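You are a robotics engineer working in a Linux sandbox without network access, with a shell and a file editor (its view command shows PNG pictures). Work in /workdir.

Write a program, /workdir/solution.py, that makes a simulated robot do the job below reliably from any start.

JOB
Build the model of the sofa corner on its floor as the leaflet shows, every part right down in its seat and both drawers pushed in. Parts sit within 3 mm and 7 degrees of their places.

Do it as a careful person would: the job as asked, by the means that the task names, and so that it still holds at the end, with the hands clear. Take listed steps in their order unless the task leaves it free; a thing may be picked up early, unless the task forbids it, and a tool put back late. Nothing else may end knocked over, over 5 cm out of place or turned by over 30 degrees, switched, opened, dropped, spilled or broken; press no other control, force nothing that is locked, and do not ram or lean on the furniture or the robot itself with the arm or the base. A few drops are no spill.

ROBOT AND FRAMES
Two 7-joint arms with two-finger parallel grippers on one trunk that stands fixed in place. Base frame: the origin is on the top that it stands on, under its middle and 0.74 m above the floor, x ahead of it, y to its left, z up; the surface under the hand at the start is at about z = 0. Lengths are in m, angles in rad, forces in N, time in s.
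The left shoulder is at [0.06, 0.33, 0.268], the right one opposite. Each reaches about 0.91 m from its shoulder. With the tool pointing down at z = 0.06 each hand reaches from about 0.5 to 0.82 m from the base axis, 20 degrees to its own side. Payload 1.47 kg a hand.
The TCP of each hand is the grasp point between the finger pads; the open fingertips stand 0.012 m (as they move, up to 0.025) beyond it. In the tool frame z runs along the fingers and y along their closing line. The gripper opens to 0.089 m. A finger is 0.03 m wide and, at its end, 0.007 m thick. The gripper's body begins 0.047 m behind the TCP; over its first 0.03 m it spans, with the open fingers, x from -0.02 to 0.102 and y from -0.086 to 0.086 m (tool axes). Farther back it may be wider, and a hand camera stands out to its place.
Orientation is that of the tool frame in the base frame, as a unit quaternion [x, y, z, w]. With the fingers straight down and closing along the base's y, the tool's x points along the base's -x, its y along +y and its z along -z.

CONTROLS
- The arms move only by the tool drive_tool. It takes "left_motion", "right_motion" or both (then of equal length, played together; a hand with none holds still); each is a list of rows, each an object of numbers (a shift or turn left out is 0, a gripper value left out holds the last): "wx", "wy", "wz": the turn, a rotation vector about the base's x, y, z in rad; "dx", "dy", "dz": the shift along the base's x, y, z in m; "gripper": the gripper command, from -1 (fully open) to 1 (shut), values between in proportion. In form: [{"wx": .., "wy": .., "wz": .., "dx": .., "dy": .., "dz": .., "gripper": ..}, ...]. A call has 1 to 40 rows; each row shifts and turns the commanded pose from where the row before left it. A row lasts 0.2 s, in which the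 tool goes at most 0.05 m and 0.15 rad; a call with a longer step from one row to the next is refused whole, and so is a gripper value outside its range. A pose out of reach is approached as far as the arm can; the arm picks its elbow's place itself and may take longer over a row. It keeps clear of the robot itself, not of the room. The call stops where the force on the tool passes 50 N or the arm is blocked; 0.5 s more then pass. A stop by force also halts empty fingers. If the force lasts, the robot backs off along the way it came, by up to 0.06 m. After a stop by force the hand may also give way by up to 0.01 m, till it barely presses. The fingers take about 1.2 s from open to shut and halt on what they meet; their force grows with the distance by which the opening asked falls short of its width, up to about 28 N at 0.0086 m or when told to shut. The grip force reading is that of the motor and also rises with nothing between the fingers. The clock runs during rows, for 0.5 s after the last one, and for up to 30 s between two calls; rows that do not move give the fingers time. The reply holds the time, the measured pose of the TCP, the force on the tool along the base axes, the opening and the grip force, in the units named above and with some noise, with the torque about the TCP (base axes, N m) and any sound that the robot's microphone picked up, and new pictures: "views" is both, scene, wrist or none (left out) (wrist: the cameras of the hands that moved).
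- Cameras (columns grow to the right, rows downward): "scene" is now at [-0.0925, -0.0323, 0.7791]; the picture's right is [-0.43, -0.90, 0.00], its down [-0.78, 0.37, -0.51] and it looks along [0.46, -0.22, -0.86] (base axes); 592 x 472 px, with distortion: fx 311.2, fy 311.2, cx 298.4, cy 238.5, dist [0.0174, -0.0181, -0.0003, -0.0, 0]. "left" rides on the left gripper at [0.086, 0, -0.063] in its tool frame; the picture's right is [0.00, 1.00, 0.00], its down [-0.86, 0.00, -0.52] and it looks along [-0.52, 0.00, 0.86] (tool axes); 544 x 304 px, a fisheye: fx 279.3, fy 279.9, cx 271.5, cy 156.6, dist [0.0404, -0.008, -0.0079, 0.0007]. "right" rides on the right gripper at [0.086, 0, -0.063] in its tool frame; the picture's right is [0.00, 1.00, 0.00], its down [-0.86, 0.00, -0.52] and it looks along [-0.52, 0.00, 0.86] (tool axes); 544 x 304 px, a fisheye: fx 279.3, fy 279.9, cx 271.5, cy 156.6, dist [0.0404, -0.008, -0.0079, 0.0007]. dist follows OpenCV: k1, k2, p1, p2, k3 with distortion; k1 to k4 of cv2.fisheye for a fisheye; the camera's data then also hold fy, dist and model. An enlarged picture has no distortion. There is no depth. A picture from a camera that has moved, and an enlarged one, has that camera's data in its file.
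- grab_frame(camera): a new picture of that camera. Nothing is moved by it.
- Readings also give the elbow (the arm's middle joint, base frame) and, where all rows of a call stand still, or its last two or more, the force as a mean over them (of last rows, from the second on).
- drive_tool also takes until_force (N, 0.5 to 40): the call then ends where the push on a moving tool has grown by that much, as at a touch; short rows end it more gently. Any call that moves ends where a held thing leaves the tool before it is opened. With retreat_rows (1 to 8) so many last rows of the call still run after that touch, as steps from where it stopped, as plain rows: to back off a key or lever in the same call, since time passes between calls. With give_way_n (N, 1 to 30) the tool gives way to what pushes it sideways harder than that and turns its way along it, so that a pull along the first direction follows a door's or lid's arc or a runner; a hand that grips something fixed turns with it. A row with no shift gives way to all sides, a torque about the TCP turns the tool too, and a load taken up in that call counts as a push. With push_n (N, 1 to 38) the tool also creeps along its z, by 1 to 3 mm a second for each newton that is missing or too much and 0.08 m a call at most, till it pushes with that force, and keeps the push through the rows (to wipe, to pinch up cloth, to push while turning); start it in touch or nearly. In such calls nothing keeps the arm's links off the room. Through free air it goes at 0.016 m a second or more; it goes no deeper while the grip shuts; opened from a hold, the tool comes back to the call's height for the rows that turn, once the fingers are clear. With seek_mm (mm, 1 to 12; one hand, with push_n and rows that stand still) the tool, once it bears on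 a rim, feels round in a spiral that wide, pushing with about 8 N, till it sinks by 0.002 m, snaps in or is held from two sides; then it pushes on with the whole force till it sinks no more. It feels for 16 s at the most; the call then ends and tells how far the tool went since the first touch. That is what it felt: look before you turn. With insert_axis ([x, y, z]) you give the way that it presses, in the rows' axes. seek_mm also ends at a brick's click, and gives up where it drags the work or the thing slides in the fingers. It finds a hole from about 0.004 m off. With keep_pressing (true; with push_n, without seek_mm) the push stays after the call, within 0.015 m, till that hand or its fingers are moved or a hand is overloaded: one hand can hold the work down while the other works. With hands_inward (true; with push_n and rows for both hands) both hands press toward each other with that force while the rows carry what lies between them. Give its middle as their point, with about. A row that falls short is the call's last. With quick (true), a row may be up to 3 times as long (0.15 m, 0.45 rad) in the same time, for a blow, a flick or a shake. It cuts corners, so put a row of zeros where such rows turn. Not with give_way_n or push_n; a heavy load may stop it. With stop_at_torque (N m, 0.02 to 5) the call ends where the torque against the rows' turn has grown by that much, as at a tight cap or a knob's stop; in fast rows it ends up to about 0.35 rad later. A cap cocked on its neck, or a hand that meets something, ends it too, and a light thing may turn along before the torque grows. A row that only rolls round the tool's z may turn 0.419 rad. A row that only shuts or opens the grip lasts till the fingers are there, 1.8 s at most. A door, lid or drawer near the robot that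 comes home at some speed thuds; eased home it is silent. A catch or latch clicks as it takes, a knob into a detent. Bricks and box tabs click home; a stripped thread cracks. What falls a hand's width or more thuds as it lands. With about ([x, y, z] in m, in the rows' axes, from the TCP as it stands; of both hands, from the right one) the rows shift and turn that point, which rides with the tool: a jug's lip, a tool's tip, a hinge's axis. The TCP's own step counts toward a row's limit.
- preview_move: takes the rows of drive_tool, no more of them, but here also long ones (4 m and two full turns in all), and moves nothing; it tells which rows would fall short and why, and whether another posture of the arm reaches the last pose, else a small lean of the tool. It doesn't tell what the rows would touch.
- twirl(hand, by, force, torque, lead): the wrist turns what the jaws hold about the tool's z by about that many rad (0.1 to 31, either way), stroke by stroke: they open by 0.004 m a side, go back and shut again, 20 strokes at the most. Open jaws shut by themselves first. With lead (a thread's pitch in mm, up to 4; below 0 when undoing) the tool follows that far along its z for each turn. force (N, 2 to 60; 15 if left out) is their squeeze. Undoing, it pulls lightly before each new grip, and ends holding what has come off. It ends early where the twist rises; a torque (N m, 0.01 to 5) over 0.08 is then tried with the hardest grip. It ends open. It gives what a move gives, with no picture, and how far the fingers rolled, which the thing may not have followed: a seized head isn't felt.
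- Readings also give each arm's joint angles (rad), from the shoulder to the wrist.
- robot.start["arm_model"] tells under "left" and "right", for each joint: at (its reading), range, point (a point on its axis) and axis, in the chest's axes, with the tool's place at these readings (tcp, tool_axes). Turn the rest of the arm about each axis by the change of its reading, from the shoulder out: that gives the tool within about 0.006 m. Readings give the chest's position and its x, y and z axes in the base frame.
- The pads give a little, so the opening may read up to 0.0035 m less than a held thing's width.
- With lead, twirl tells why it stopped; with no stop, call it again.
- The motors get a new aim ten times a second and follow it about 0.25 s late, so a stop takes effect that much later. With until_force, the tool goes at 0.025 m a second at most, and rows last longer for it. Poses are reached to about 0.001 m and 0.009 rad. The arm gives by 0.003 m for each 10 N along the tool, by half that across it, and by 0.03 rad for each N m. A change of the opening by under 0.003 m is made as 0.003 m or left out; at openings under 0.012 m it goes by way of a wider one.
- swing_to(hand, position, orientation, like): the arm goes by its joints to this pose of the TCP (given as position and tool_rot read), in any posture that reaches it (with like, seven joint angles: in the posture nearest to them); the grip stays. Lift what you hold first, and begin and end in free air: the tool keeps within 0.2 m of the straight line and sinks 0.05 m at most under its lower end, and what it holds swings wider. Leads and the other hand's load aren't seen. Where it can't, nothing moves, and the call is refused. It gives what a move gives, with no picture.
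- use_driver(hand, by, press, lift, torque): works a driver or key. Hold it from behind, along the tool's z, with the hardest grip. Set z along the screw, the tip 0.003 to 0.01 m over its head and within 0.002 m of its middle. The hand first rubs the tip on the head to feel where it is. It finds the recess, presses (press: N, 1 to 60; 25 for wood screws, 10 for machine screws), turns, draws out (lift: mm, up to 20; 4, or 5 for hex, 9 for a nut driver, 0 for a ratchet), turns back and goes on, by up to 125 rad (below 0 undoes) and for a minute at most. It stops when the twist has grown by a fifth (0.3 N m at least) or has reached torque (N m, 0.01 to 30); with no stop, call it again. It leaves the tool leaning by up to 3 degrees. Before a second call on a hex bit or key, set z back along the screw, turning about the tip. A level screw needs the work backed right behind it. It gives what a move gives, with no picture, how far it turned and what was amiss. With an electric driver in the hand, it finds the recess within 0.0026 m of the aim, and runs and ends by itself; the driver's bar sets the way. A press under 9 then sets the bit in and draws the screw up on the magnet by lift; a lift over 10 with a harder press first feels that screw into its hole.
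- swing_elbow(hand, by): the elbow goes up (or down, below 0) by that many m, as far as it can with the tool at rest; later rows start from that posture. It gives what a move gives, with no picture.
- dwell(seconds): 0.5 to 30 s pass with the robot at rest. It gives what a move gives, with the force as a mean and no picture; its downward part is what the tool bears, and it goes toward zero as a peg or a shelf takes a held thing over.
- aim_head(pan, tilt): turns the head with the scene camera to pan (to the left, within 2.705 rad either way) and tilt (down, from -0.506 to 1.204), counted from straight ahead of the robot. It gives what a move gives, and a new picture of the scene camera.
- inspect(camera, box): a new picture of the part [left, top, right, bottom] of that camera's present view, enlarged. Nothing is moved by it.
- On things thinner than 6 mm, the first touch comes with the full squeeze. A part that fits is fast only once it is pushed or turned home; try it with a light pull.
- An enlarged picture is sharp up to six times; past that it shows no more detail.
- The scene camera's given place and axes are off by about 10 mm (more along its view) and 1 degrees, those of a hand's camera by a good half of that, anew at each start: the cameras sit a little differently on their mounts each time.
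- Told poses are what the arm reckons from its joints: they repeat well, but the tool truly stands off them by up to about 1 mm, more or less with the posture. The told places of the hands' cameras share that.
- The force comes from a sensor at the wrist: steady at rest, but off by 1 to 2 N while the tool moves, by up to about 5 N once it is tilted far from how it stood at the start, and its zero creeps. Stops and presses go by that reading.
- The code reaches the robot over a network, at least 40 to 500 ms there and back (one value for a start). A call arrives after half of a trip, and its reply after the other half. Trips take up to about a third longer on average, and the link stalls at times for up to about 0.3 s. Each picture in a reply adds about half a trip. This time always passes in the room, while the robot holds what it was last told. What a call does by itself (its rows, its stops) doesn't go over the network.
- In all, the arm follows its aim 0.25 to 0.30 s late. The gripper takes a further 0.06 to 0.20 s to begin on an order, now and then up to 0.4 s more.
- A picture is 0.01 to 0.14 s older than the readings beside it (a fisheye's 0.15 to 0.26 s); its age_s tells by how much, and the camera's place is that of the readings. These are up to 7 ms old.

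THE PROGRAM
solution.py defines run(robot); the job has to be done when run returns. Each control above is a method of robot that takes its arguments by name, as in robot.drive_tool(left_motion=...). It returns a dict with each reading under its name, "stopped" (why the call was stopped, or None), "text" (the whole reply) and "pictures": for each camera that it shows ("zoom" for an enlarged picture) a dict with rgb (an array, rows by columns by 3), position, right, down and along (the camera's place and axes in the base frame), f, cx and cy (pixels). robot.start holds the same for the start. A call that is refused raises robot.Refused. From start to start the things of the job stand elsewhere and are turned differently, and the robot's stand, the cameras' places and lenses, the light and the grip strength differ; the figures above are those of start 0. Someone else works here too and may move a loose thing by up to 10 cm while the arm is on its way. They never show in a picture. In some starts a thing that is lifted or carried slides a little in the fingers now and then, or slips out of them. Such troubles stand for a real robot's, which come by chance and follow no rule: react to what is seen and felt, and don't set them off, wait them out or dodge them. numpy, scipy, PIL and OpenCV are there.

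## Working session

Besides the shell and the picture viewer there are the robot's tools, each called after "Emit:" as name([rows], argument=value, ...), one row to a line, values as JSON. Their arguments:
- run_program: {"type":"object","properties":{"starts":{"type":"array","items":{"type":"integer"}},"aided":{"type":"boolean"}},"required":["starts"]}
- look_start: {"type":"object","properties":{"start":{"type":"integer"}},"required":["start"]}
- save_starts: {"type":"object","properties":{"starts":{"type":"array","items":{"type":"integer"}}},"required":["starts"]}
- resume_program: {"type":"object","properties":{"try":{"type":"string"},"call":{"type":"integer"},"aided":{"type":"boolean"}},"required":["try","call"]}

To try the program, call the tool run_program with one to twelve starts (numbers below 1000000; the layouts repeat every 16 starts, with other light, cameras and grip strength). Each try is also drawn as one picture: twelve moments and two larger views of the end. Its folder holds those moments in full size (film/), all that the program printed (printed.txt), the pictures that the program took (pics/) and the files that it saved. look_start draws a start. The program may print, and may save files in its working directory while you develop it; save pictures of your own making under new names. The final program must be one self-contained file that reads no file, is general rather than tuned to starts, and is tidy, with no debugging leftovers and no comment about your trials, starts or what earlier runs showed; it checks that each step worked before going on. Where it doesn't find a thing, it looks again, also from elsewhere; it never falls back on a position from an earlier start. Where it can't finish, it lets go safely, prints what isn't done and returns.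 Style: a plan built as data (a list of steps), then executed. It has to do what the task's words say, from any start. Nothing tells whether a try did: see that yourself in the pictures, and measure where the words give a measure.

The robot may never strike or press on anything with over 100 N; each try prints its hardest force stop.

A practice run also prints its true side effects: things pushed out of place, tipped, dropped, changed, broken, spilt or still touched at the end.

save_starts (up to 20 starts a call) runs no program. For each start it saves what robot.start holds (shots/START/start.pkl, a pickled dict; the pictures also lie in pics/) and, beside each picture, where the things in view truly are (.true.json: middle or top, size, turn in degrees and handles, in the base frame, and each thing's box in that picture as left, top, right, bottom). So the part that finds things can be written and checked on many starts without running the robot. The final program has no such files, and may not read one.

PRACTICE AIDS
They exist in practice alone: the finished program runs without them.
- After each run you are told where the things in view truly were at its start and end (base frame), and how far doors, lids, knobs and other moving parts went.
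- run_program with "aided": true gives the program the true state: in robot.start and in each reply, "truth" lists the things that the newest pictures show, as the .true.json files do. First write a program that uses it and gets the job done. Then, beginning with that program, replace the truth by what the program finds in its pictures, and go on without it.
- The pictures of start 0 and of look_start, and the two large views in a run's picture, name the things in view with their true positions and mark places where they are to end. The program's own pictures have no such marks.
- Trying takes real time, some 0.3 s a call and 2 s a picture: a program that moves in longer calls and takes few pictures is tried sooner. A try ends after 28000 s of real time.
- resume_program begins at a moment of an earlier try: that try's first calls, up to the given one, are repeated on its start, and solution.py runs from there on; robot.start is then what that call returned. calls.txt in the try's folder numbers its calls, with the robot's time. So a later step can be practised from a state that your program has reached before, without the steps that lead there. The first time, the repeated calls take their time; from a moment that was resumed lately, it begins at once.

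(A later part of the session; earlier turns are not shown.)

```bash
cd /workdir; head -60 src/a_geometry.py; cat src/k_plan.py
```

```text
import collections
import functools
import itertools
from dataclasses import dataclass

import cv2
import numpy as np
from scipy.optimize import least_squares
from scipy.spatial import ConvexHull
from scipy.spatial.transform import Rotation

MM = 1e-3
DEG = np.pi / 180
BOTH = (-1, 1)
UP = np.array([0.0, 0.0, 1.0])
inv = np.linalg.inv
norm = np.linalg.norm


# ---------------------------------------------------------------------------
# Frames: 4 x 4 matrices
# ---------------------------------------------------------------------------

def frame(position=(0, 0, 0), turn=(0, 0, 0)):
    """A frame from its origin and a rotation vector or matrix."""
    T = np.eye(4)
    T[:3, 3] = position
    T[:3, :3] = turn if np.ndim(turn) == 2 else Rotation.from_rotvec(turn).as_matrix()
    return T


def upright(x, y, z=0.0, yaw=0.0):
    return frame((x, y, z), (0, 0, yaw))


def twist(v):
    return frame(v[:3], v[3:])


def turn_of(T):
    return Rotation.from_matrix(T[:3, :3]).as_rotvec()


def yaw_of(T):
    return np.arctan2(T[1, 0] - T[0, 1], T[0, 0] + T[1, 1])


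def apply(T, points):
    return np.asarray(points) @ T[:3, :3].T + T[:3, 3]


def shifted(T, step):
    return frame(step) @ T


def raised(T, height):
    return shifted(T, (0, 0, height))


def is_level(step):


# ---------------------------------------------------------------------------
# The plan, in the leaflet's order
# ---------------------------------------------------------------------------

@dataclass(eq=False)
class Step:
    name: str
    kind: Kind
    carrier: Kind           # the part that holds the seat
    seat: tuple             # where the part's origin ends, in the carrier's frame (mm)
    travel: tuple           # its way from the mouth of the seat to the end (mm)


INTO_FLOOR, ONTO_PINS = (0, 0, -10), (0, 0, -7.8)
PLAN = [
    Step("rear left leg", LEG, FLOOR, (-66, 17, 20), INTO_FLOOR),
    Step("rear right leg", LEG, FLOOR, (66, 17, 20), INTO_FLOOR),
    Step("front left leg", LEG, FLOOR, (-66, -17, 20), INTO_FLOOR),
    Step("front right leg", LEG, FLOOR, (66, -17, 20), INTO_FLOOR),
    Step("sofa base", BASE, FLOOR, (0, 0, 52), (0, 0, -6.6)),
    Step("left seat pad", PAD, BASE, (-32.7, -8.2, 16), ONTO_PINS),
    Step("right seat pad", PAD, BASE, (32.7, -8.2, 16), ONTO_PINS),
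    Step("sofa back", BACK, BASE, (0, 21.2, 16), ONTO_PINS),
    Step("left armrest", ARMREST, BASE, (-75.2, -8.2, 16), ONTO_PINS),
    Step("right armrest", ARMREST, BASE, (75.2, -8.2, 16), ONTO_PINS),
    Step("left trestle", TRESTLE, FLOOR, (-32, -94, 20), INTO_FLOOR),
    Step("right trestle", TRESTLE, FLOOR, (32, -94, 20), INTO_FLOOR),
    Step("table top", TOP, FLOOR, (0, -94, 62), (0, 0, -8.6)),
    Step("lamp stand", STAND, FLOOR, (-120, 22, 20), INTO_FLOOR),
    Step("lampshade", SHADE, STAND, (0, 0, 100), (0, 0, -12)),
    Step("sideboard", SIDEBOARD, FLOOR, (152, 26, 20), INTO_FLOOR),
    Step("vase", VASE, SIDEBOARD, (26, 0, 70.4), (0, 0, -7)),
    Step("left drawer", DRAWER, SIDEBOARD, (-24, -8.2, 46.6), (0, 35.8, 0)),
    Step("right drawer", DRAWER, SIDEBOARD, (24, -8.2, 46.6), (0, 35.8, 0)),
    Step("window", WINDOW, FLOOR, (0, 66, 20), INTO_FLOOR),
]

ATTEMPTS = 26           # looks and carries for one step
WATCHFUL = 6            # in so many of them, other loose parts are also checked on the way


class Unfinished(Exception):
    """A step can't be done."""


class Builder:
    """Works through the plan."""

    def __init__(self, robot):
        self.rig = Rig(robot)
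        self.room = Room(self.rig)
        self.mover = Mover(self.rig, self.room)
        self.surveyor = Surveyor(self.rig, self.room, self.mover)
        self.planner = Planner(self.room, self.mover)
        self.worker = Worker(self.room, self.mover)
        self.done = {}          # for each step that is done, the part in its seat
        self.attempts = collections.Counter()
        self.handled = False    # whether a part has been handled since the model was last looked over
        self.shaken = False     # whether something may have knocked the model since then

    def get_ready(self):
        self.surveyor.find_floor()
        self.surveyor.calibrate_hands()
        self.surveyor.calibrate_head()
        self.surveyor.find_leaflet()
        self.surveyor.survey()

    @property
    def undone(self):
        return [step for step in PLAN if step.name not in self.done]

    def target(self, step):
        carrier = self.room.of(step.carrier)[0].pose
        return Target(carrier @ frame(np.array(step.seat) * MM), step.kind.turns, carrier[:3, :3] @ np.array(step.travel) * MM)

    def open_steps(self, kind):
        """The steps not yet done for parts of this kind whose seats are there to be filled."""
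        return [step for step in self.undone if step.kind is kind
                and (step.carrier is FLOOR or any(thing.seated for thing in self.room.of(step.carrier)))]

    def fetch(self, carry, watchful):
        """Pick a part up and bring it to just before its landing."""
        self.worker.approach(carry)
        for thing in self.surveyor.absent([self.surveyor.hand_view(carry.arm)]) if watchful else ():
            raise Lost(thing, "has been moved")
        self.worker.pick(carry)
        self.worker.bring(carry)

    def advance(self, step, watchful):
        """Take a part to the seat, or make it easier to take there."""
        if not self.room.loose(step.kind):
            self.surveyor.take_stock()
        parts, target = self.room.loose(step.kind), self.target(step)
        if not parts:
            raise Unfinished(f"no {step.kind.name} is to be seen")
        for thing in parts:
            if thing.doubt:
                self.surveyor.settle_doubt(thing)
        self.handled = True
        carry = self.planner.choose(parts, target)
        say(carry and carry.purpose, carry and describe(carry), "to", carry and carry.landing[:3, 3] * 1e3, carry and carry.landing[2, :3])
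        if not carry:
            self.planner.begin(bold=True)
            raise Lost(parts[0], "can't be taken as it was seen")
        if carry.purpose == "shove":
            self.worker.approach(carry)
            self.worker.shove(carry)
            self.room.sought.append(carry.thing)
            return
        self.fetch(carry, watchful)
        if carry.purpose == "seat":
            self.worker.seat(carry, self.room.of(step.carrier)[0], target.entry)
            self.note_seated(carry.thing)
        else:
            self.worker.set_down(carry, carry.landing, carry.release)

    def note_seated(self, thing):
        """Count the step as done in whose seat the thing stands, if there is one."""
        for step in self.open_steps(thing.kind):
            pose = in_place(thing, self.target(step))
            if pose is not None:
                thing.pose, thing.seated, self.done[step.name] = pose, True, thing

    def recover(self, lost):
        """Find a part again, in a seat near where it was lost or elsewhere."""
        seats = [self.target(step) for step in self.open_steps(lost.kind)]
        self.surveyor.look_again(lost, min(seats, key=lambda seat: norm(seat.pose[:3, 3] - lost.pose[:3, 3]), default=None))
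        for thing in self.room.loose(lost.kind):
            self.note_seated(thing)

    def review(self):
        """Look the model over, and take the parts that seem to have left their seats off the list of what is done."""
        gone = self.surveyor.unseated()
        self.handled = self.shaken = False
        for step in reversed(PLAN):
            if self.done.get(step.name) in gone:
                print(f"{step.name}: it needs a closer look.")
                self.done[step.name].seated = False
                self.room.sought.append(self.done.pop(step.name))

    def attempt(self, step):
        """Do the next thing that is needed for this step."""
        self.attempts[step.name] += 1
        if self.attempts[step.name] > ATTEMPTS:
            raise Unfinished(f"the {step.name} could not be put in its seat")
        mark(self, step)
        try:
            self.worker.free_hand()
            if self.room.sought:
                self.recover(self.room.sought[-1])
            elif self.shaken and self.done:
                self.review()
            else:
                self.advance(step, self.attempts[step.name] <= WATCHFUL)
        except Trouble as trouble:
            print(f"{step.name}: {trouble}.")
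            say("TROUBLE", trouble)
            self.planner.failures += trouble.blame
            self.shaken |= isinstance(trouble, Disturbed)
            if isinstance(trouble, Lost):
                self.shaken |= self.room.floor.lies_under(trouble.thing.middle, 0.1)
                self.room.sought.append(trouble.thing)

    def build(self):
        """Work on the first step that isn't done, till a last look bears out that all are."""
        self.get_ready()
        while self.undone:
            step = self.undone[0]
            self.planner.begin()
            if step.kind in self.surveyor.missing():
                self.room.sought.append(Thing(step.kind, self.target(step).pose))
            while self.undone[:1] == [step]:
                self.attempt(step)
            if self.handled and not self.undone:
                self.review()

    def withdraw(self):
        """Put down what is held, and take both hands away from the work."""
        for action in (self.worker.free_hand, self.mover.park_both):
            try:
                action()
            except Trouble as trouble:
                print(f"While withdrawing: {trouble}.")


def run(robot):
    builder = Builder(robot)
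    ROOM[0] = builder.room
    try:
        builder.build()
    except (Trouble, Unfinished) as trouble:
        print(f"Stopped: {trouble}.")
    builder.withdraw()
    finish(builder)
    undone = ", ".join(step.name for step in builder.undone)
    print(f"Not done: {undone}." if undone else "The model is built.")
```

```bash
cd /workdir; cat src/g_moves.py; cat src/e_robot.py
```

```text
# ---------------------------------------------------------------------------
# What stands on the table, and the arms' ways through it
# ---------------------------------------------------------------------------

TABLE = block((-500, 1500), (-1500, 1500), (-100, 0))
UNKNOWN_HEIGHT = 160    # mm: how tall things are taken to be until they are known
UPWARD, ACROSS, DOWNWARD = slice(0, 7), slice(6, 31), slice(30, 37)


def pointing_down(position, yaw, tilt=0.0):
    """A tool frame whose camera looks toward yaw; tilt raises its view."""
    return upright(*position, yaw) @ frame(turn=(0, -tilt, 0)) @ DOWN


def ways(foot, start, goal):
    """Paths from one tool frame to another, cheapest first: up, round the arm's foot at one height, and down."""
    along = np.r_[np.zeros(6), np.linspace(0, 1, 25), np.ones(6)]
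    ends = np.array([start[:3, 3], goal[:3, 3]]) - foot
    bearing = np.interp(along, (0, 1), np.arctan2(ends[:, 1], ends[:, 0]))
    radius = np.interp(along, (0, 1), norm(ends[:, :2], axis=1))
    short = yaw_of(goal @ inv(start))
    options = []
    for turn in (short, short - np.copysign(2 * np.pi, short)):
        rest = turn_of(upright(0, 0, 0, -turn) @ goal @ inv(start))
        turns = Rotation.from_rotvec(np.outer(along, turn * UP)) * Rotation.from_rotvec(np.outer(along, rest))
        path = np.tile(np.eye(4), (len(along), 1, 1))
        path[:, :3, :3] = turns.as_matrix() @ start[:3, :3]
        low, high = np.sort(ends[:, 2])
        levels = [(low + rise, 0.1 - rise / 4) for rise in (0, 0.03, 0.06, 0.11) if low + rise < high - 0.02]
        levels += [(high + rise, rise) for rise in (0, 0.025, 0.05, 0.09, 0.14, 0.21)]
        for (level, rise), bulge in itertools.product(levels, (0, 0.08, -0.08, 0.16)):
            r = radius + bulge * np.sqrt(np.abs(np.sin(np.pi * along)))
            z = np.interp(np.arange(len(along)), (0, 6, 30, 36), (ends[0, 2], level, level, ends[1, 2]))
            path[:, :3, 3] = foot + np.c_[r * np.cos(bearing), r * np.sin(bearing), z]
            options.append((rise + 0.6 * abs(bulge) + 0.04 * abs(turn), path.copy()))
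    return np.array([path for _, path in sorted(options, key=lambda option: option[0])])


class Room:
    """The things known to be on the table, and the blocks of what is only to be kept clear of."""

    def __init__(self, rig):
        self.things, self.bounds, self.fixtures = [], [], [TABLE, *TRUNK]
        self.fixtures += [arm.chain.column for arm in rig.arms]
        self.wall, self.sides = 1500, (0, 0)
        self.sought = []        # parts that have to be looked for again
        self.losses = []        # parts as they were thought to stand when they were looked for

    def forget(self, things):
        self.things = [thing for thing in self.things if thing not in things]
        self.sought = [thing for thing in self.sought if thing not in things]

    def of(self, kind):
        return [thing for thing in self.things if thing.kind is kind]

    def loose(self, kind=None):
        """The parts of the model, or those of one kind, that are not in their seats."""
        return [thing for thing in self.things if thing.kind.grips and not thing.seated and kind in (None, thing.kind)]

    def times_lost(self, thing):
        return sum(other.kind is thing.kind and alike(other, thing, 10 * MM, 20 * DEG) for other in self.losses)

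    @property
    def floor(self):
        return self.of(FLOOR)[0]

    def blocks(self, without=()):
        return [*self.fixtures, *self.bounds, *(b for t in self.things if t not in without for b in t.blocks)]

    def filled(self, kind):
        """The blocks in which no part of this kind can lie: less the depth of the floor's seats, and the margin before the leaflet."""
        left_out = self.sought + self.of(WINDOW_RACK) * (kind is WINDOW)
        back = {FLOOR: upright(0, 0, -10 * MM), LEAFLET: upright(0, 10 * MM)}
        things = [Thing(t.kind, t.pose @ back.get(t.kind, np.eye(4))) for t in self.things if t not in left_out]
        return [*self.fixtures, *(b for t in things for b in t.blocks)]

    def fence(self):
        """Keep clear of the wall, and of whatever stands to either side of the known things."""
        ahead, across, _ = np.vstack([thing.corners for thing in self.things if not thing.seated]).T / MM
        self.sides = min(self.sides[0], across.min() - 65), max(self.sides[1], across.max() + 65)
        self.wall = max(self.wall, ahead.max() + 5)
        self.bounds = [block((self.wall, 1500), (-1500, 1500), (0, 1500))]
        for side in (-1500, self.sides[0]), (self.sides[1], 1500):
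            self.bounds += [block((-100, self.wall), side, (0, UNKNOWN_HEIGHT)), block((self.wall - 150, self.wall), side, (0, 280))]

    def add_wall(self, leaflet):
        self.wall = apply(leaflet.pose, (0, 0.175, 0))[0] / MM
        self.bounds = [block((self.wall, 1500), (-1500, 1500), (0, 1500))]

    def supports(self):
        """The things with a flat top on which a part can come to lie."""
        return [t for t in self.things if t.kind in (FLOOR, LEG_RACK, WINDOW_RACK) or t.seated and t.kind in (BASE, PAD, TOP, SIDEBOARD)]

    def cover(self, without=()):
        return [(t.kind.shape, t.pose) for t in self.things if t not in without and t not in self.sought]


class Mover:
    """Plans and makes the arms' moves. One arm works while the other is parked."""

    def __init__(self, rig, room):
        self.rig, self.room = rig, room

    def robot_blocks(self, arm):
        """The trunk, the parked arm, and this one's own column."""
        other = self.rig.other(arm)
        parked = np.vstack([other.chain.links(other.parking)[0],
                            carried(other.chain.forward(other.parking)[0][0], hand_blocks(OPEN))])
        parked[1:, 4, 0] += 0.008
        return [*TRUNK, *parked, arm.chain.column]

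    def obstacles(self, arm, without=()):
        return [*self.room.blocks(without), *self.robot_blocks(arm)]

    def arm_room(self, arm, q, obstacles):
        """The least of the links' clearance and of the joints' leeway (0.1 rad counting as 0.01 m)."""
        flat = q.reshape(-1, 7)
        links = clearance(arm.chain.links(flat)[:, 4:], obstacles) - 0.004
        return np.minimum(links, 0.1 * (arm.chain.leeway(flat) - 0.03)).reshape(q.shape[:-1])

    def routes(self, arm, start, q, goal, gap=OPEN, load=None):
        """The open paths to a tool frame with their last postures. load is a thing and its pose in the tool frame."""
        obstacles = self.obstacles(arm, load[:1] if load else ())
        paths = ways(arm.chain.foot, start, goal)
        aside = np.minimum(*(norm(paths[..., :2, 3] - end[:2, 3], axis=2) for end in (start, goal)))
        need = np.full(aside.shape, 1 * MM)
        need[:, ACROSS] = np.minimum(3 * MM + 0.3 * aside[:, ACROSS], 12 * MM)
        room = clearance(carried(paths, hand_blocks(gap)), obstacles) - need
        room[:, :6] -= np.minimum(room[:, :1] - 1 * MM, 0)
        if load:
            cargo = carried(paths[:, 6:] @ load[1], load[0].kind.bulk)
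            room[:, 6:] = np.minimum(room[:, 6:], clearance(cargo, obstacles) - need[:, 6:])
        paths = paths[room.min(1) >= 0]
        if not len(paths):
            return []
        postures, miss = arm.chain.follow(paths, q)
        room = self.arm_room(arm, postures, obstacles)
        good = (miss < 1 * MM) & (room[:, -1] >= 0) & (room.min(1) >= np.minimum(room[:, 0] - 2 * MM, 0))
        return list(zip(paths[good], postures[good, -1]))

    def go(self, arm, goal, gap=OPEN, load=None):
        """Bring the tool to a frame; False if there is no way."""
        self.park(self.rig.other(arm))
        for path, _ in self.routes(arm, arm.aim, arm.q, goal, gap, load)[:6]:
            if arm.can_follow(path[1:]):
                stopped = arm.drive(path[UPWARD], path[ACROSS], path[DOWNWARD], rest=2, pace=0.03 if load else 0.045,
                                    grip=None if load else gap)
                if stopped:
                    raise Trouble(f"the {arm.name} arm was stopped: {stopped}")
                return True
        return False

    def rise(self, arm):
        """Bring the empty hand up to where it can swing."""
        high = arm.chain.forward(arm.chain.above(arm.aim))[0][0]
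        climb = high[2, 3] - arm.aim[2, 3]
        if climb < 0.02:
            return
        if norm((arm.aim[:3, 3] - arm.chain.foot)[:2]) > 0.3 and arm.can_follow([raised(arm.aim, climb)]):
            arm.drive(raised(arm.aim, climb), rest=0)
        elif not self.go(arm, high, arm.gap):
            arm.drive(raised(shifted(arm.aim, -0.06 * arm.aim[:3, 2]), 0.08), rest=0)

    def approaches(self, arm, goal, gap):
        """The routes to a tool frame from the poised posture above it."""
        above = arm.chain.above(goal)
        return self.routes(arm, arm.chain.forward(above)[0][0], above, goal, gap)

    def visit(self, arm, goal, gap=OPEN):
        """Bring the empty hand to a tool frame from a fresh posture above it; False if there is no way."""
        if not self.approaches(arm, goal, gap):
            return False
        self.park(self.rig.other(arm))
        self.rise(arm)
        arm.swing(arm.chain.above(goal))
        return self.go(arm, goal, gap)

    def line(self, arm, start, q, goal):
        """The posture at the end of a straight move, or None if the arm can't make it."""
        path = np.array(paced([start, goal], 0.02))
        postures, miss = arm.chain.follow(path[None], q)
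        return postures[0, -1] if miss[0] < 1 * MM and self.arm_room(arm, postures, self.obstacles(arm)).min() >= 0 else None

    def park(self, arm):
        if not arm.parked:
            self.rise(arm)
            arm.swing(arm.parking)
            arm.parked = True

    def park_both(self):
        """Park first the arm that has less far to go."""
        for arm in sorted(self.rig.arms, key=lambda a: abs(a.q[0] - a.parking[0])):
            self.park(arm)

    @property
    def working_arms(self):
        return [arm for arm in self.rig.arms if arm.table_tint is not None]


# ---------------------------------------------------------------------------
# The robot: arms, cameras and head
# ---------------------------------------------------------------------------

ROW_KEYS = ("dx", "dy", "dz", "wx", "wy", "wz")
CAMERA_PLACE = (0.086, 0.0, -0.063)
PARK_BEARING = 2.0
TRUNK = [capsule((0, 0, -0.05), (0, 0, 0.08), 0.052), block((-120, 66), (-26, 26), (40, 130), 5),
         capsule((0, 0, 0.1), (-0.135, 0, 0.6), 0.04)]


class Trouble(Exception):
    """Something went otherwise than planned. blame lists the stances, as (arm, tool frame), at which it did."""

    def __init__(self, what, blame=()):
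        super().__init__(what)
        self.blame = list(blame)


class Refusal(Trouble):
    """The robot would not carry out a call."""


class Disturbed(Trouble):
    """What is built may have been moved."""


class Lost(Trouble):
    """A part is not where it was thought to be."""

    def __init__(self, thing, how, blame=()):
        super().__init__(f"the {thing.kind.name} {how}", blame)
        self.thing = thing


def step_between(a, b):
    return np.r_[b[:3, 3] - a[:3, 3], turn_of(b @ inv(a))]


def stepped(T, step):
    return frame(T[:3, 3] + step[:3], Rotation.from_rotvec(step[3:]).as_matrix() @ T[:3, :3])


def as_rows(frames):
    return [dict(zip(ROW_KEYS, map(float, step_between(a, b)))) for a, b in zip(frames, frames[1:])]


def paced(frames, pace):
    """Frames along the same way, spaced so that no row is longer than pace."""
    steps = np.array([step_between(a, b) for a, b in zip(frames, frames[1:])])
    rows = np.maximum(norm(steps[:, :3], axis=1) / pace, norm(steps[:, 3:], axis=1) / 0.13)
    marks = np.r_[0, np.cumsum(rows + 1e-9)]
    places = np.interp(np.linspace(0, marks[-1], int(np.ceil(marks[-1])) + 1), marks, np.arange(len(marks)))
    index = np.minimum(places.astype(int), len(steps) - 1)
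    return [stepped(frames[i], (place - i) * steps[i]) for i, place in zip(index, places)]


def box_around(view, pixel, width, height):
    """A box of pixels about this one that lies within the picture."""
    half = np.minimum(np.array([width, height]) / 2, view.size / 2)
    middle = np.clip(pixel, half, view.size - half)
    return [int(round(v)) for v in (*(middle - half), *(middle + half))]


class Arm:
    """One arm with its hand and camera. aim is the tool frame that it was last told."""

    def __init__(self, rig, name):
        start = rig.robot.start
        self.rig, self.name = rig, name
        self.chain = Chain(start["arm_model"][name], frame(start["chest position"], np.array(start["chest axes"]).T))
        self.parking = self.chain.poised(np.sign(self.chain.foot[1]) * PARK_BEARING)
        self.parked = False
        self.aim = self.tool
        self.lens = View(start["pictures"][name])
        self.mount = frame(CAMERA_PLACE, (inv(self.tool) @ self.lens.told)[:3, :3])
        self.fix, self.table_tint = np.eye(4), None
        self.offsets = []
        self.centres = [0.0]    # where on the closing line the camera has seen the middles of gripped parts

    def read(self, key):
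        return self.rig.reading[f"{self.name}_{key}"]

    @property
    def tool(self):
        return frame(self.read("position"), Rotation.from_quat(self.read("tool_rot")).as_matrix())

    @property
    def q(self):
        return np.array(self.read("joint angles"))

    @property
    def gap(self):
        return self.read("finger_gap")

    @property
    def force(self):
        return np.array(self.read("ft_force"))

    def play(self, rows, **options):
        """Run rows; returns why they were stopped, if they were."""
        self.parked = False
        stopped = self.rig.call("drive_tool", **{f"{self.name}_motion": rows}, **options)["stopped"]
        for row in rows:
            self.aim = stepped(self.aim, np.array([row.get(key, 0.0) for key in ROW_KEYS]))
        lag = step_between(self.aim, self.tool)
        astray = stopped or "push_n" in options or norm(lag[:3]) > 3 * MM or norm(lag[3:]) > 0.03
        self.aim = stepped(self.aim, lag * (1.0 if astray else 0.2))
        return stopped

    def drive(self, *stretches, pace=0.045, rest=1, grip=None, **options):
        """Go along stretches of tool frames, with a halt between them; returns why it stopped short, if it did."""
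        rows, at = [], self.aim
        for stretch in stretches:
            frames = paced([at, *np.reshape(stretch, (-1, 4, 4))], pace)
            if np.abs(frames[-1] - at).max() > 1e-4:
                rows += [{}] * bool(rows) + as_rows(frames)
            at = frames[-1]
        rows += [{}] * max(rest, not rows)
        if grip is not None:
            rows[0] = {**rows[0], "gripper": float(np.clip(1 - 2 * grip / OPEN, -1, 1))}
        for first in range(0, len(rows), 40):
            stopped = self.play(rows[first:first + 40], **options)
            if stopped:
                return stopped
        return None

    def set_gap(self, gap):
        self.play([{"gripper": float(np.clip(1 - 2 * gap / OPEN, -1, 1))}])

    def can_follow(self, frames):
        """Whether the robot itself finds this way open."""
        reply = self.rig.call("preview_move", **{f"{self.name}_motion": as_rows([self.aim, *frames])})
        if "fall short" in reply["text"]: say("preview", reply["text"][:400].replace("\n", "|"))
        return "fall short" not in reply["text"]

    def swing(self, posture, splits=2):
        """Go to a posture by the joints, in shorter swings where the robot finds no way for a long one."""
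        T = self.chain.forward(posture)[0][0]
        self.parked = False
        try:
            stopped = self.rig.call("swing_to", hand=self.name, position=T[:3, 3].tolist(), like=posture.tolist(),
                                    orientation=Rotation.from_matrix(T[:3, :3]).as_quat().tolist())["stopped"]
        except Refusal:
            if not splits:
                raise
            self.swing(self.chain.poised((self.q[0] + posture[0]) / 2 * self.chain.sense, (self.q[6] + posture[6]) / 2), splits - 1)
            return self.swing(posture, splits - 1)
        self.aim = self.tool
        if stopped:
            raise Trouble(f"the {self.name} arm was stopped: {stopped}")

    def camera(self, tool):
        return tool @ self.mount @ self.fix

    def picture(self, middle, radius):
        """An enlarged picture from the hand that takes in a ball about this point."""
        local = apply(inv(self.camera(self.tool)), middle)
        width = np.clip(2 * self.lens.focal[0] * radius / norm(local), self.lens.size[0] / 6, self.lens.size[0] / 1.5)
        box = box_around(self.lens, self.lens.pixel(local), width, 40)
        picture = self.rig.call("inspect", camera=self.name, box=box)["pictures"]["zoom"]
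        self.offsets.append(picture["position"] - apply(self.tool, CAMERA_PLACE))
        view = View({**picture, "position": picture["position"] - np.mean(self.offsets, 0)}, self.fix)
        view.tool = view.told @ inv(self.mount)
        view.cover = [(Shape([box_with_margin(r) for r in finger_ranges(self.gap)]), view.tool)]
        view.bounds[1, 1] = np.clip(view.centre[1] + 0.68 * view.focal[1], 0, view.size[1] - 1)     # the hand's body lies beyond
        return view

    def wide_picture(self):
        return self.picture(apply(self.camera(self.tool), (0, 0, 0.4)), 1.0)


def box_with_margin(ranges):
    x, y, z = np.array(ranges, float)
    return box(x + (-1, 1), y + (-0.3, 0.3), z + (-1, 0))


class Rig:
    """The robot and its newest readings."""

    def __init__(self, robot):
        self.robot, self.reading = robot, robot.start
        self.arms = [Arm(self, "left"), Arm(self, "right")]
        self.head = View(robot.start["pictures"]["scene"])
        self.head_fix, self.table_tint = np.eye(4), None

    def call(self, control, **arguments):
        try:
            reply = getattr(self.robot, control)(**arguments)
        except self.robot.Refused as refusal:
            raise Refusal(f"{control} was refused: {refusal}") from refusal
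        if "left_position" in reply:
            self.reading = reply
        return reply

    def other(self, arm):
        return self.arms[arm is self.arms[0]]

    def turn_head(self, pan, tilt):
        self.head = View(self.call("aim_head", pan=pan, tilt=tilt)["pictures"]["scene"], self.head_fix)
        return self.head

    def picture(self, middle, zoom):
        """An enlarged picture from the head."""
        box = box_around(self.head, self.head.project(middle), *self.head.size / zoom)
        return View(self.call("inspect", camera="scene", box=box)["pictures"]["zoom"], self.head_fix)
```

```bash
cd /workdir; cat src/i_grasp.py
```

```text
# ---------------------------------------------------------------------------
# Choosing the hand, the grasp and the way for carrying a part
# ---------------------------------------------------------------------------

PAD_HALF, PAD_LENGTH = 15 * MM, 30 * MM
STEEPEST = 62 * DEG
MARGINS = {9 * MM: 0.0, 5 * MM: 0.15, 2.5 * MM: 0.5}      # how far each finger stands off the part, and the cost
LEAST_ROOM = 1.4 * MM
BERTHS = 21 * MM, 8 * MM    # the room between the hand and the robot's body: what it always allows, and what it may
IN_PLACE, IN_LINE = 3 * MM, 4 * DEG
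PITCHES = 15, 5         # degrees between the holds that are tried, at first and in a tight place
EVERY = slice(None)
REGRIP = 4.0            # the cost of one more carry


@dataclass
class Holds:
    """Ways to hold a part: tool frames in its frame, with the width gripped, the cost and a number for each orientation."""
    frames: np.ndarray
    widths: np.ndarray
    costs: np.ndarray
    groups: np.ndarray


@functools.cache
def holds_of(kind, pitch):
    """The holds on a kind of part, at so many degrees from one another round each closing line."""
    found, group = [], 0
    for rank, (axis, *ranges) in enumerate(kind.grips):
        low, high = np.array(ranges).T * MM
        width, size = high[axis] - low[axis], (high - low) * (np.arange(3) != axis)
        cells = np.clip(size // MM, 1, 40).astype(int)
        face = (np.indices(cells).reshape(3, -1).T + 0.5) / cells * size - size / 2
        area = np.prod(np.delete(size, axis))
        signs = (1,) if kind.turns == ROUND and axis != Z else BOTH
        angles = (0,) if kind.turns == ROUND and axis == Z else np.arange(0, 360, pitch) * DEG
        for sign, angle in itertools.product(signs, angles):
            y = sign * np.eye(3)[axis]
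            z = Rotation.from_rotvec(angle * y).apply(np.roll(y, 1))
            turn = np.c_[np.cross(y, z), y, z]
            across, _, along = (face @ turn).T
            spacing = max(4 * MM if area > 100e-6 else 2 * MM, across.max() / 10)
            shift, tip = grid((min(across.max() + 9 * MM, 0.05), spacing), (14 * MM, 2 * MM)).T
            tip = tip + 18 * MM - np.abs(size @ np.abs(z)) / 2
            touch = (np.abs(across - shift[:, None]) < PAD_HALF) & (np.abs(along - tip[:, None] + PAD_LENGTH / 2) < PAD_LENGTH / 2)
            share = touch.mean(1) * area / min(area, 420e-6)
            middle = touch @ face / np.maximum(touch.sum(1, keepdims=True), 1)
            lever = norm((middle + (low + high) / 2 - kind.shape.middle)[:, :2], axis=1)
            cost = 1.5 * np.clip(1 - share, 0, 1) + lever / 0.04 + 0.4 * np.abs(middle @ turn[:, 0] - shift) / PAD_HALF + 0.4 * rank
            cost += 0.2 * np.abs(tip - middle @ z - 9 * MM) / PAD_LENGTH
            frames = np.tile(frame(turn=turn), (len(tip), 1, 1))
            frames[:, :3, 3] = (low + high) / 2 + np.outer(shift, turn[:, 0]) + np.outer(tip - fingertip(width), z)
            good = touch.mean(1) > min(0.5, 45e-6 / area)
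            for gap in (width + 2 * MM, width + 10 * MM):
                good &= clearance(carried(frames, hand_blocks(gap)), kind.blocks, 2 * MM) > 0.4 * MM
            good &= clearance(carried(frames, hand_blocks(width)[6:]), kind.blocks, 6 * MM) > 5 * MM
            found.append((frames[good], np.full(good.sum(), width), cost[good], np.full(good.sum(), group)))
            group += 1
    return Holds(*map(np.concatenate, zip(*found)))


def spins(turns):
    count = 24 if turns == ROUND else turns
    return np.array([upright(0, 0, 0, 2 * np.pi * k / count) for k in range(count)])


def hand_room(tools, gaps, obstacles, far=8 * MM):
    """The least clearance of the hand at these frames, with the fingers at any of the gaps."""
    batches = np.array_split(tools, 1 + tools.size // 50000)
    return np.min([np.concatenate([clearance(carried(batch, hand_blocks(gap)), obstacles, far) for batch in batches]) for gap in gaps], 0)


def stances(tools, widths, obstacles):
    """The cost of standing at each tool frame (a row for each hold), and the best opening of the fingers there."""
    tilt = np.arccos(np.clip(-tools[..., 2, 2], -1, 1))
    lean = np.abs(tools[..., 2, 1])
    usable = (tilt < STEEPEST) & (lean < 0.55)
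    costs, openings = np.full(usable.shape, np.inf), np.zeros(usable.shape)
    for width in np.unique(widths):
        these = usable & (widths == width)[:, None]
        height, shut = hand_room(tools[these], [width], [TABLE]), hand_room(tools[these], [width], obstacles)
        for margin, price in MARGINS.items():
            gap = min(width + 2 * margin, OPEN)
            room = np.minimum(shut, hand_room(tools[these], [gap], obstacles))
            low = np.minimum(height, hand_room(tools[these], [gap], [TABLE]))
            cost = price + 1.2 * (1 - room / (8 * MM)) ** 2 + 0.6 * np.clip(1 - low / (4 * MM), 0, 1) + (1.2 * tilt + 3 * lean)[these]
            cost[np.minimum(room, low) < LEAST_ROOM] = np.inf
            openings[these] = np.where(cost < costs[these], gap, openings[these])
            costs[these] = np.minimum(cost, costs[these])
    return costs, openings


def outlook(holds, pose, turns, usable, obstacles):
    """The tool frames of the usable holds on a part at this pose, a column for each turn; their costs and openings."""
    tools = pose @ spins(turns) @ holds.frames[usable, None]
    return tools, *stances(tools, holds.widths[usable], obstacles)


@functools.cache
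def table_holds(kind, pitch):
    """For each way that a part can rest, the holds in which it can be taken from the bare table."""
    return [np.flatnonzero(np.isfinite(outlook(holds_of(kind, pitch), rest, own_turns(kind), EVERY, [])[1]).any(1)) for rest in kind.rests]


def own_turns(kind):
    """In how many turns a loose part may be taken to stand."""
    return ROUND if kind.turns == ROUND else 1


def shoving_tools(thing, way):
    """Frames of the shut hand with its tip on a flat thing's top or on the ground behind the thing; and their costs."""
    low, high = thing.corners[:, 2].min(), thing.corners[:, 2].max()
    rear = thing.middle - way * ((thing.middle - thing.corners) @ way).max()
    points = [(*(rear - back * MM * way)[:2], low) for back in (5, 12, 22)]
    points += [(*thing.middle[:2], high)] * bool(high - low < 0.7 * np.median(thing.kind.shape.high - thing.kind.shape.low))
    leans = [(0, 0, 0)] + [(lean * np.cos(a), lean * np.sin(a), 0) for lean in (0.35, 0.65, 0.95) for a in np.arange(0, 360, 45) * DEG]
    turns = np.array([frame(turn=lean) @ pointing_down((0, 0, 0), yaw) for lean in leans for yaw in np.arange(0, 360, 30) * DEG])
    lowest = np.c_[np.clip(-10 * turns[:, 2, :2], -1, 1) * (16 * MM, 7 * MM), np.full(len(turns), fingertip(0))]
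    turns[:, :3, 3] = -np.einsum("nij,nj->ni", turns[:, :3, :3], lowest)
    tools = np.concatenate([frame(point) @ turns for point in points])
    costs = np.arccos(np.clip(-tools[:, 2, 2], -1, 1)) + np.repeat([0.5 * (z == low) for _, _, z in points], len(turns))
    clear = hand_room(raised(tools, 3 * MM), [0.0], thing.blocks) > 2 * MM
    return tools[clear], costs[clear]


@dataclass
class Target:
    """Where a part is to go: its pose, the way of its last straight move, and in how many turns it may stand there."""
    pose: np.ndarray
    turns: int
    entry: np.ndarray


def standing_place(kind, pose):
    return Target(pose, own_turns(kind), -2 * MM * UP)


def in_place(thing, target):
    """The pose of the seat if the thing stands in it, else None."""
    poses = target.pose @ spins(target.turns)
    pose = poses[np.argmax(np.einsum("nij,ij->n", poses[:, :3, :3], thing.pose[:3, :3]))]
    off = step_between(pose, thing.pose)
    turn = off[3:5] if target.turns == ROUND else off[3:]
    return pose if norm(off[:3]) < IN_PLACE and norm(turn) < IN_LINE else None


@dataclass
class Carry:
    arm: Arm
    thing: Thing
    width: float
    spin: np.ndarray        # how a round thing is taken to be turned where it stands
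    hold: np.ndarray        # the tool in the thing's frame
    opening: float
    look: float             # how far above the grasp the hand stops to look
    landing: np.ndarray     # the thing's pose at the end
    standoff: np.ndarray    # from there to where the carrying ends
    release: float
    purpose: str = "seat"       # or "set down", or "shove"
    origin: np.ndarray = None   # where the thing was taken from

    @property
    def grasp(self):
        return self.thing.pose @ self.spin @ self.hold

    @property
    def lined_up(self):
        """Whether the thing already lies on a level way into its seat, from which it can't be lifted."""
        off = step_between(self.landing, self.thing.pose)
        nearest_point = np.clip(off[:3] @ self.standoff / (self.standoff @ self.standoff), 0, 1) * self.standoff
        return is_level(self.standoff) and norm(off[:3] - nearest_point) < 8 * MM and norm(off[3:]) < 0.4

    @property
    def stances(self):
        """The arm and its tool frame at the two ends."""
        return [(self.arm, self.grasp), (self.arm, self.landing @ self.hold)]


class Planner:
    def __init__(self, room, mover):
        self.room, self.mover = room, mover
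        self.begin()

    def begin(self, bold=False):
        """Forget what has been tried. A bold planner tries more grasps, also close to the robot's body."""
        self.failures, self.used_places, self.shoves = [], set(), 0
        self.berth, self.pitch, self.blindness = BERTHS[bold], PITCHES[bold], (np.inf, REGRIP)[bold]

    def choose(self, parts, target):
        """The carry that best brings one of these parts nearer to the target, or None.

        A part that lies on the model goes first, and what lies in the way at the target is taken away before.
        """
        model = Thing(parts[0].kind, target.pose)
        strays = sorted((thing for thing in self.room.loose() if self.room.floor.lies_under(thing.middle)),
                        key=lambda thing: norm(thing.middle - model.middle))
        parts = [thing for thing in strays if thing in parts][:1] or parts
        way_in = np.vstack([carried(shifted(target.pose, -share * target.entry), model.kind.blocks) for share in (0, 1, 2)])
        in_the_way = [thing for thing in strays if thing not in parts and clearance(thing.blocks, way_in) < 3 * MM]
        makeshifts = [(self.shove, parts), (self.clearing, parts)][::1 if self.shoves < 2 else -1]
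        plans = [(self.removal, in_the_way), (self.shove, in_the_way), (functools.partial(self.carry, target=target), parts),
                 (functools.partial(self.detour, target=target), parts), (self.removal, [t for t in strays if t not in parts]), *makeshifts]
        return next(filter(None, (plan(thing) for plan, things in plans for thing in things)), None)

    def misgivings(self, arm, tools):
        """The cost of standing near where this arm has failed; twice in much the same way, or often, rules it out."""
        total = np.zeros(len(tools))
        for failed in (tool for who, tool in self.failures if who is arm):
            angle = np.arccos(np.clip((np.einsum("nij,ij->n", tools[:, :3, :3], failed[:3, :3]) - 1) / 2, -1, 1))
            total += np.exp(-(norm(tools[:, :3, 3] - failed[:3, 3], axis=1) / 0.08) ** 4) * (0.22 + 0.5 * np.exp(-(angle / 0.5) ** 2))
        return np.where(total < 1, 4 * total, np.inf)

    def reach_costs(self, arm, tools, costs, openings, groups):
        """The costs of these stances with what is awkward in them for this arm, and its last joint's angle."""
        costs, obstacles = costs.copy(), self.mover.obstacles(arm)
        for gap in np.unique(openings[np.isfinite(costs)]):
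            these = np.isfinite(costs) & (openings == gap)
            room = hand_room(tools[these], [gap], self.mover.robot_blocks(arm), 0.03)
            costs[these] += np.where(room > self.berth, np.interp(room, (0, BERTHS[0], 0.03), (12, 1, 0)), np.inf)
            costs[these] += self.misgivings(arm, tools[these])
        result, roll = np.full(costs.shape, np.inf), np.zeros(costs.shape)
        cells = [(rows, rows[costs[rows, column].argmin()], column) for rows in (np.flatnonzero(groups == g) for g in np.unique(groups))
                 for column in range(costs.shape[1]) if np.isfinite(costs[rows, column]).any()]
        if cells:
            goals = np.array([tools[row, column] for _, row, column in cells])
            q, miss = arm.chain.solve(goals, arm.chain.above(goals), 14)
            room = self.mover.arm_room(arm, q, obstacles)
            reach = norm(arm.chain.forward(q)[1][:, 4] - arm.chain.points[0], axis=1)
            cost = np.clip(1 - room / 0.02, 0, 1) + np.clip(reach - 0.5, 0, 1) / 0.2 + 0.1 * np.abs(q[:, 6]) + 0.15 * arm.parked
            for (rows, _, column), c, angle in zip(cells, np.where((miss < 1 * MM) & (room >= 0), cost, np.inf), q[:, 6]):
                result[rows, column], roll[rows, column] = c, angle
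        return costs + result, roll

    def standoff(self, thing, target):
        """The shortest step back from the target that leaves the thing clear of everything."""
        obstacles = self.room.blocks([thing])
        for more in np.arange(12, 120, 4) * MM:
            step = -target.entry - more * unit(target.entry)
            if clearance(carried(shifted(target.pose, step), thing.kind.bulk), obstacles) > 6 * MM:
                break
        return step

    def outlook(self, thing, place, usable):
        """The outlook at a place. On a level way into a seat, the camera has to be ahead of the fingers to see it."""
        holds, obstacles = holds_of(thing.kind, self.pitch), self.room.blocks([thing])[1:]
        tools, costs, openings = outlook(holds, place.pose, place.turns, usable, obstacles)
        if is_level(place.entry):
            costs[tools[..., :3, 0] @ unit(place.entry) < 0.5] += self.blindness
        return tools, costs, openings

    def options(self, thing, target):
        """The grasps that suit both ends, best first."""
        kind, holds, obstacles = thing.kind, holds_of(thing.kind, self.pitch), self.room.blocks([thing])[1:]
        picks, pick_costs, openings = self.outlook(thing, standing_place(kind, thing.pose), EVERY)
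        usable = np.flatnonzero(np.isfinite(pick_costs).any(1))
        places, place_costs, releases = self.outlook(thing, target, usable)
        picks, pick_costs, openings, groups = picks[usable], pick_costs[usable], openings[usable], holds.groups[usable]
        pick_costs[np.isinf(place_costs).all(1)] = np.inf
        open_ones = np.isfinite(pick_costs)
        sight_lines = capsule(picks[open_ones, :3] @ (*CAMERA_PLACE, 1), thing.middle, 0.0)
        pick_costs[open_ones] += 1.5 * (clearance(sight_lines[:, None], obstacles, 4 * MM) < 3 * MM)
        standoff, found = self.standoff(thing, target), []
        for arm in self.mover.working_arms:
            pick, pick_roll = self.reach_costs(arm, picks, pick_costs, openings, groups)
            place, place_roll = self.reach_costs(arm, places, place_costs, releases, groups)
            for rows in (np.flatnonzero(groups == group) for group in np.unique(groups)):
                total = ((holds.costs[usable[rows], None] + pick[rows])[:, :, None] + place[rows, None]
                         + 0.1 * np.abs(pick_roll[rows, :, None] - place_roll[rows, None]))
                found += [(total[:, i, j].min(), arm, rows[total[:, i, j].argmin()], i, j) for i, j in np.argwhere(np.isfinite(total).any(0))]
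        for _, arm, row, i, j in sorted(found, key=lambda option: option[0]):
            yield Carry(arm, thing, holds.widths[usable[row]], spins(own_turns(kind))[i], holds.frames[usable[row]],
                        openings[row, i], 0.0, target.pose @ spins(target.turns)[j], standoff, releases[row, j])

    def carry(self, thing, target, tries=14):
        """A way to take the thing to the target in one grasp, or None."""
        barred = set()
        for carry in self.options(thing, target):
            ends = [(end, arm, carry.width, *np.round(tool[:3, :3].ravel() * 6)) for end, (arm, tool) in enumerate(carry.stances)]
            if barred.isdisjoint(ends):
                q = self.reach_grasp(carry)
                if q is not None and self.reach_landing(carry, q):
                    return carry
                barred.add(ends[q is not None])
                if len(barred) >= tries:
                    break
        return None

    def reach_grasp(self, carry):
        """The arm's posture at the grasp if it gets there, by way of a halt above it."""
        arm, grasp = carry.arm, carry.grasp
        tips = apply(grasp, (0, 0, fingertip(carry.opening)))[2]
        for above in (0.035, 0.06, 0.02, 0.1):
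            carry.look = carry.thing.corners[:, 2].max() + above - tips
            for _, q in self.mover.approaches(arm, raised(grasp, carry.look), carry.opening)[:1]:
                return self.mover.line(arm, raised(grasp, carry.look), q, grasp)
        return None

    def reach_landing(self, carry, q):
        place = carry.landing @ carry.hold
        hover = shifted(place, carry.standoff)
        if carry.lined_up:
            return self.mover.line(carry.arm, carry.grasp, q, hover) is not None
        routes = self.mover.routes(carry.arm, carry.grasp, q, hover, carry.width, (carry.thing, inv(carry.hold)))
        return any(self.mover.line(carry.arm, hover, q, place) is not None for _, q in routes[:2])

    def free_spots(self, thing, near):
        """Points on the bare table with room round them, those near a point first."""
        spots = grid((0.24, 0.03), (0.6, 0.03), (0, 1)) + (0.34, 0, 0)
        posts = capsule(spots, spots + 0.15 * UP, thing.kind.shape.radius)[:, None]
        room = clearance(posts, self.room.blocks([thing])[1:], 0.09)
        chosen = []
        for index in np.argsort(norm(spots - near, axis=1) - 5 * room):
            if len(chosen) < 4 and room[index] > 0.01 and all(norm(spots[index] - other) > 0.1 for other in chosen):
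                chosen.append(spots[index])
        return chosen

    def prospects(self, thing, place, usable):
        """The cost of each arm's taking the thing in each hold at this place, the hold's own cost halved."""
        holds = holds_of(thing.kind, self.pitch)
        tools, costs, openings = self.outlook(thing, place, usable)
        result = np.full((len(self.mover.working_arms), len(holds.costs)), np.inf, np.float32)
        for row, arm in zip(result, self.mover.working_arms):
            row[usable] = self.reach_costs(arm, tools, costs, openings, holds.groups[usable])[0].min(1)
        return (result + holds.costs / 2).ravel()

    def stopovers(self, thing, target, rest_count):
        """Places on the table by way of which the thing gets to the target, best first; and which lead straight there."""
        kind = thing.kind
        here, goal = self.prospects(thing, standing_place(kind, thing.pose), EVERY), self.prospects(thing, target, EVERY)
        between = np.array([0.42, np.clip((thing.middle[1] + target.pose[1, 3]) / 2, -0.2, 0.2), 0])
        places, costs = [], []
        for spot, rest in itertools.product(self.free_spots(thing, between), range(rest_count)):
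            model = Thing(kind, kind.rests[rest])
            for yaw in (0,) if spins_freely(model) else np.array((-90, 0, 90, 180)) * DEG:
                pose = upright(*spot, yaw) @ model.pose
                if tuple(np.round(pose.ravel(), 2)) not in self.used_places:
                    places.append(standing_place(kind, pose))
                    costs.append(self.prospects(thing, places[-1], table_holds(kind, self.pitch)[rest]) + 0.2 * (rest > len(kind.falls)))
        costs = np.reshape(costs, (len(places), len(here)))
        direct = to_go = (costs + goal).min(1)
        links = np.array([(costs + other).min(1) for other in costs]) + REGRIP
        for _ in range(3 * bool(places)):
            to_go = np.minimum(to_go, (links + to_go).min(1))
        total = (costs + here).min(1) + to_go
        return [(places[k], to_go[k] == direct[k]) for k in np.argsort(total)[:np.isfinite(total).sum()]]

    def could_go_on(self, thing, place, target):
        """Whether the thing could be taken to the target from another place."""
        pose, thing.pose = thing.pose, place.pose
        try:
            return self.carry(thing, target, 4) is not None
        finally:
            thing.pose = pose

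    def detour(self, thing, target):
        """A carry to a free place from which the target is easier to reach, or None."""
        for rest_count in (1, len(thing.kind.rests))[int(thing.pose[2, 2] < 0.9):]:
            for place, direct in self.stopovers(thing, target, rest_count)[:8]:
                carry = self.carry(thing, place, 4)
                if carry and (not direct or self.could_go_on(thing, place, target)):
                    self.used_places.add(tuple(np.round(place.pose.ravel(), 2)))
                    carry.purpose = "set down"
                    return carry
        return None

    def removal(self, thing):
        """A carry that takes the thing to a free place, or None."""
        return self.detour(thing, standing_place(thing.kind, thing.pose))

    def clearing(self, thing):
        """A carry that takes a loose neighbour of the thing out of the hand's way, or None."""
        def nearness(other):
            return clearance(other.blocks, thing.blocks, 0.2) - 0.5 * other.top

        others = [other for other in self.room.loose() if other is not thing and other.kind is not WINDOW and nearness(other) < 0.05]
        return next(filter(None, map(self.removal, sorted(others, key=nearness))), None)

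    def sweeps(self, thing):
        """The short, free ways over its support after which the thing can be gripped, best first, as frames along each."""
        holds, obstacles = holds_of(thing.kind, PITCHES[0]), self.room.blocks([thing])[1:]
        steps = grid((0.09, 0.015), (0.09, 0.015), (0, 1))
        sweeps = np.array([[frame(share * step) for share in np.linspace(0, 1, 8)] for step in steps if 0.02 < norm(step) < 0.11])
        gaps = clearance(carried(sweeps @ raised(thing.pose, 2 * MM), thing.kind.bulk), obstacles)
        sweeps = sweeps[(gaps >= np.minimum(gaps[:, :1] - 0.2 * MM, 4 * MM)).all(1)]
        usable = np.flatnonzero(np.isfinite(outlook(holds, thing.pose, 1, EVERY, [])[1]))
        usable = usable[::1 + len(usable) // 300]
        tools = sweeps[:, -1] @ thing.pose @ holds.frames[usable, None]
        costs = stances(tools, holds.widths[usable], obstacles)[0] + holds.costs[usable, None]
        costs += 60 * (0.06 - hand_room(tools, [OPEN / 2], [*TRUNK, *(arm.chain.column for arm in self.mover.rig.arms)], 0.06))
        costs = costs.min(0, initial=np.inf) + 10 * norm(sweeps[:, -1, :3, 3], axis=1)
        return sweeps[np.argsort(costs)[:np.isfinite(costs).sum()]]

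    def shove(self, thing):
        """A way to shift the thing with the shut fingers to where the hand has more room, or None."""
        obstacles = self.room.blocks([thing])[1:]
        for sweep in self.sweeps(thing)[:16]:
            tools, costs = shoving_tools(thing, unit(sweep[-1, :3, 3]))
            for along in sweep:
                room = hand_room(raised(along @ tools, 4 * MM), [0.0], obstacles)
                tools, costs = tools[room > 2.5 * MM], (costs - room / (8 * MM) / len(sweep))[room > 2.5 * MM]
            ends, found = np.stack([tools, sweep[-1] @ tools], 1), []
            for arm in self.mover.working_arms:
                total = self.reach_costs(arm, ends, np.c_[costs, costs], np.zeros(ends.shape[:2]), np.arange(len(ends)))[0].sum(1)
                found += [(cost, arm, tool) for cost, tool in zip(total, tools) if cost < np.inf]
            for _, arm, tool in sorted(found, key=lambda option: option[0])[:5]:
                carry = Carry(arm, thing, 0.0, np.eye(4), inv(thing.pose) @ tool, 0.0, 0.0, sweep[-1] @ thing.pose, 0 * UP, 0.0, "shove")
                q = self.reach_grasp(carry)
                if q is not None and self.mover.line(arm, tool, q, sweep[-1] @ tool) is not None:
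                    self.shoves += 1
                    return carry
        return None
```

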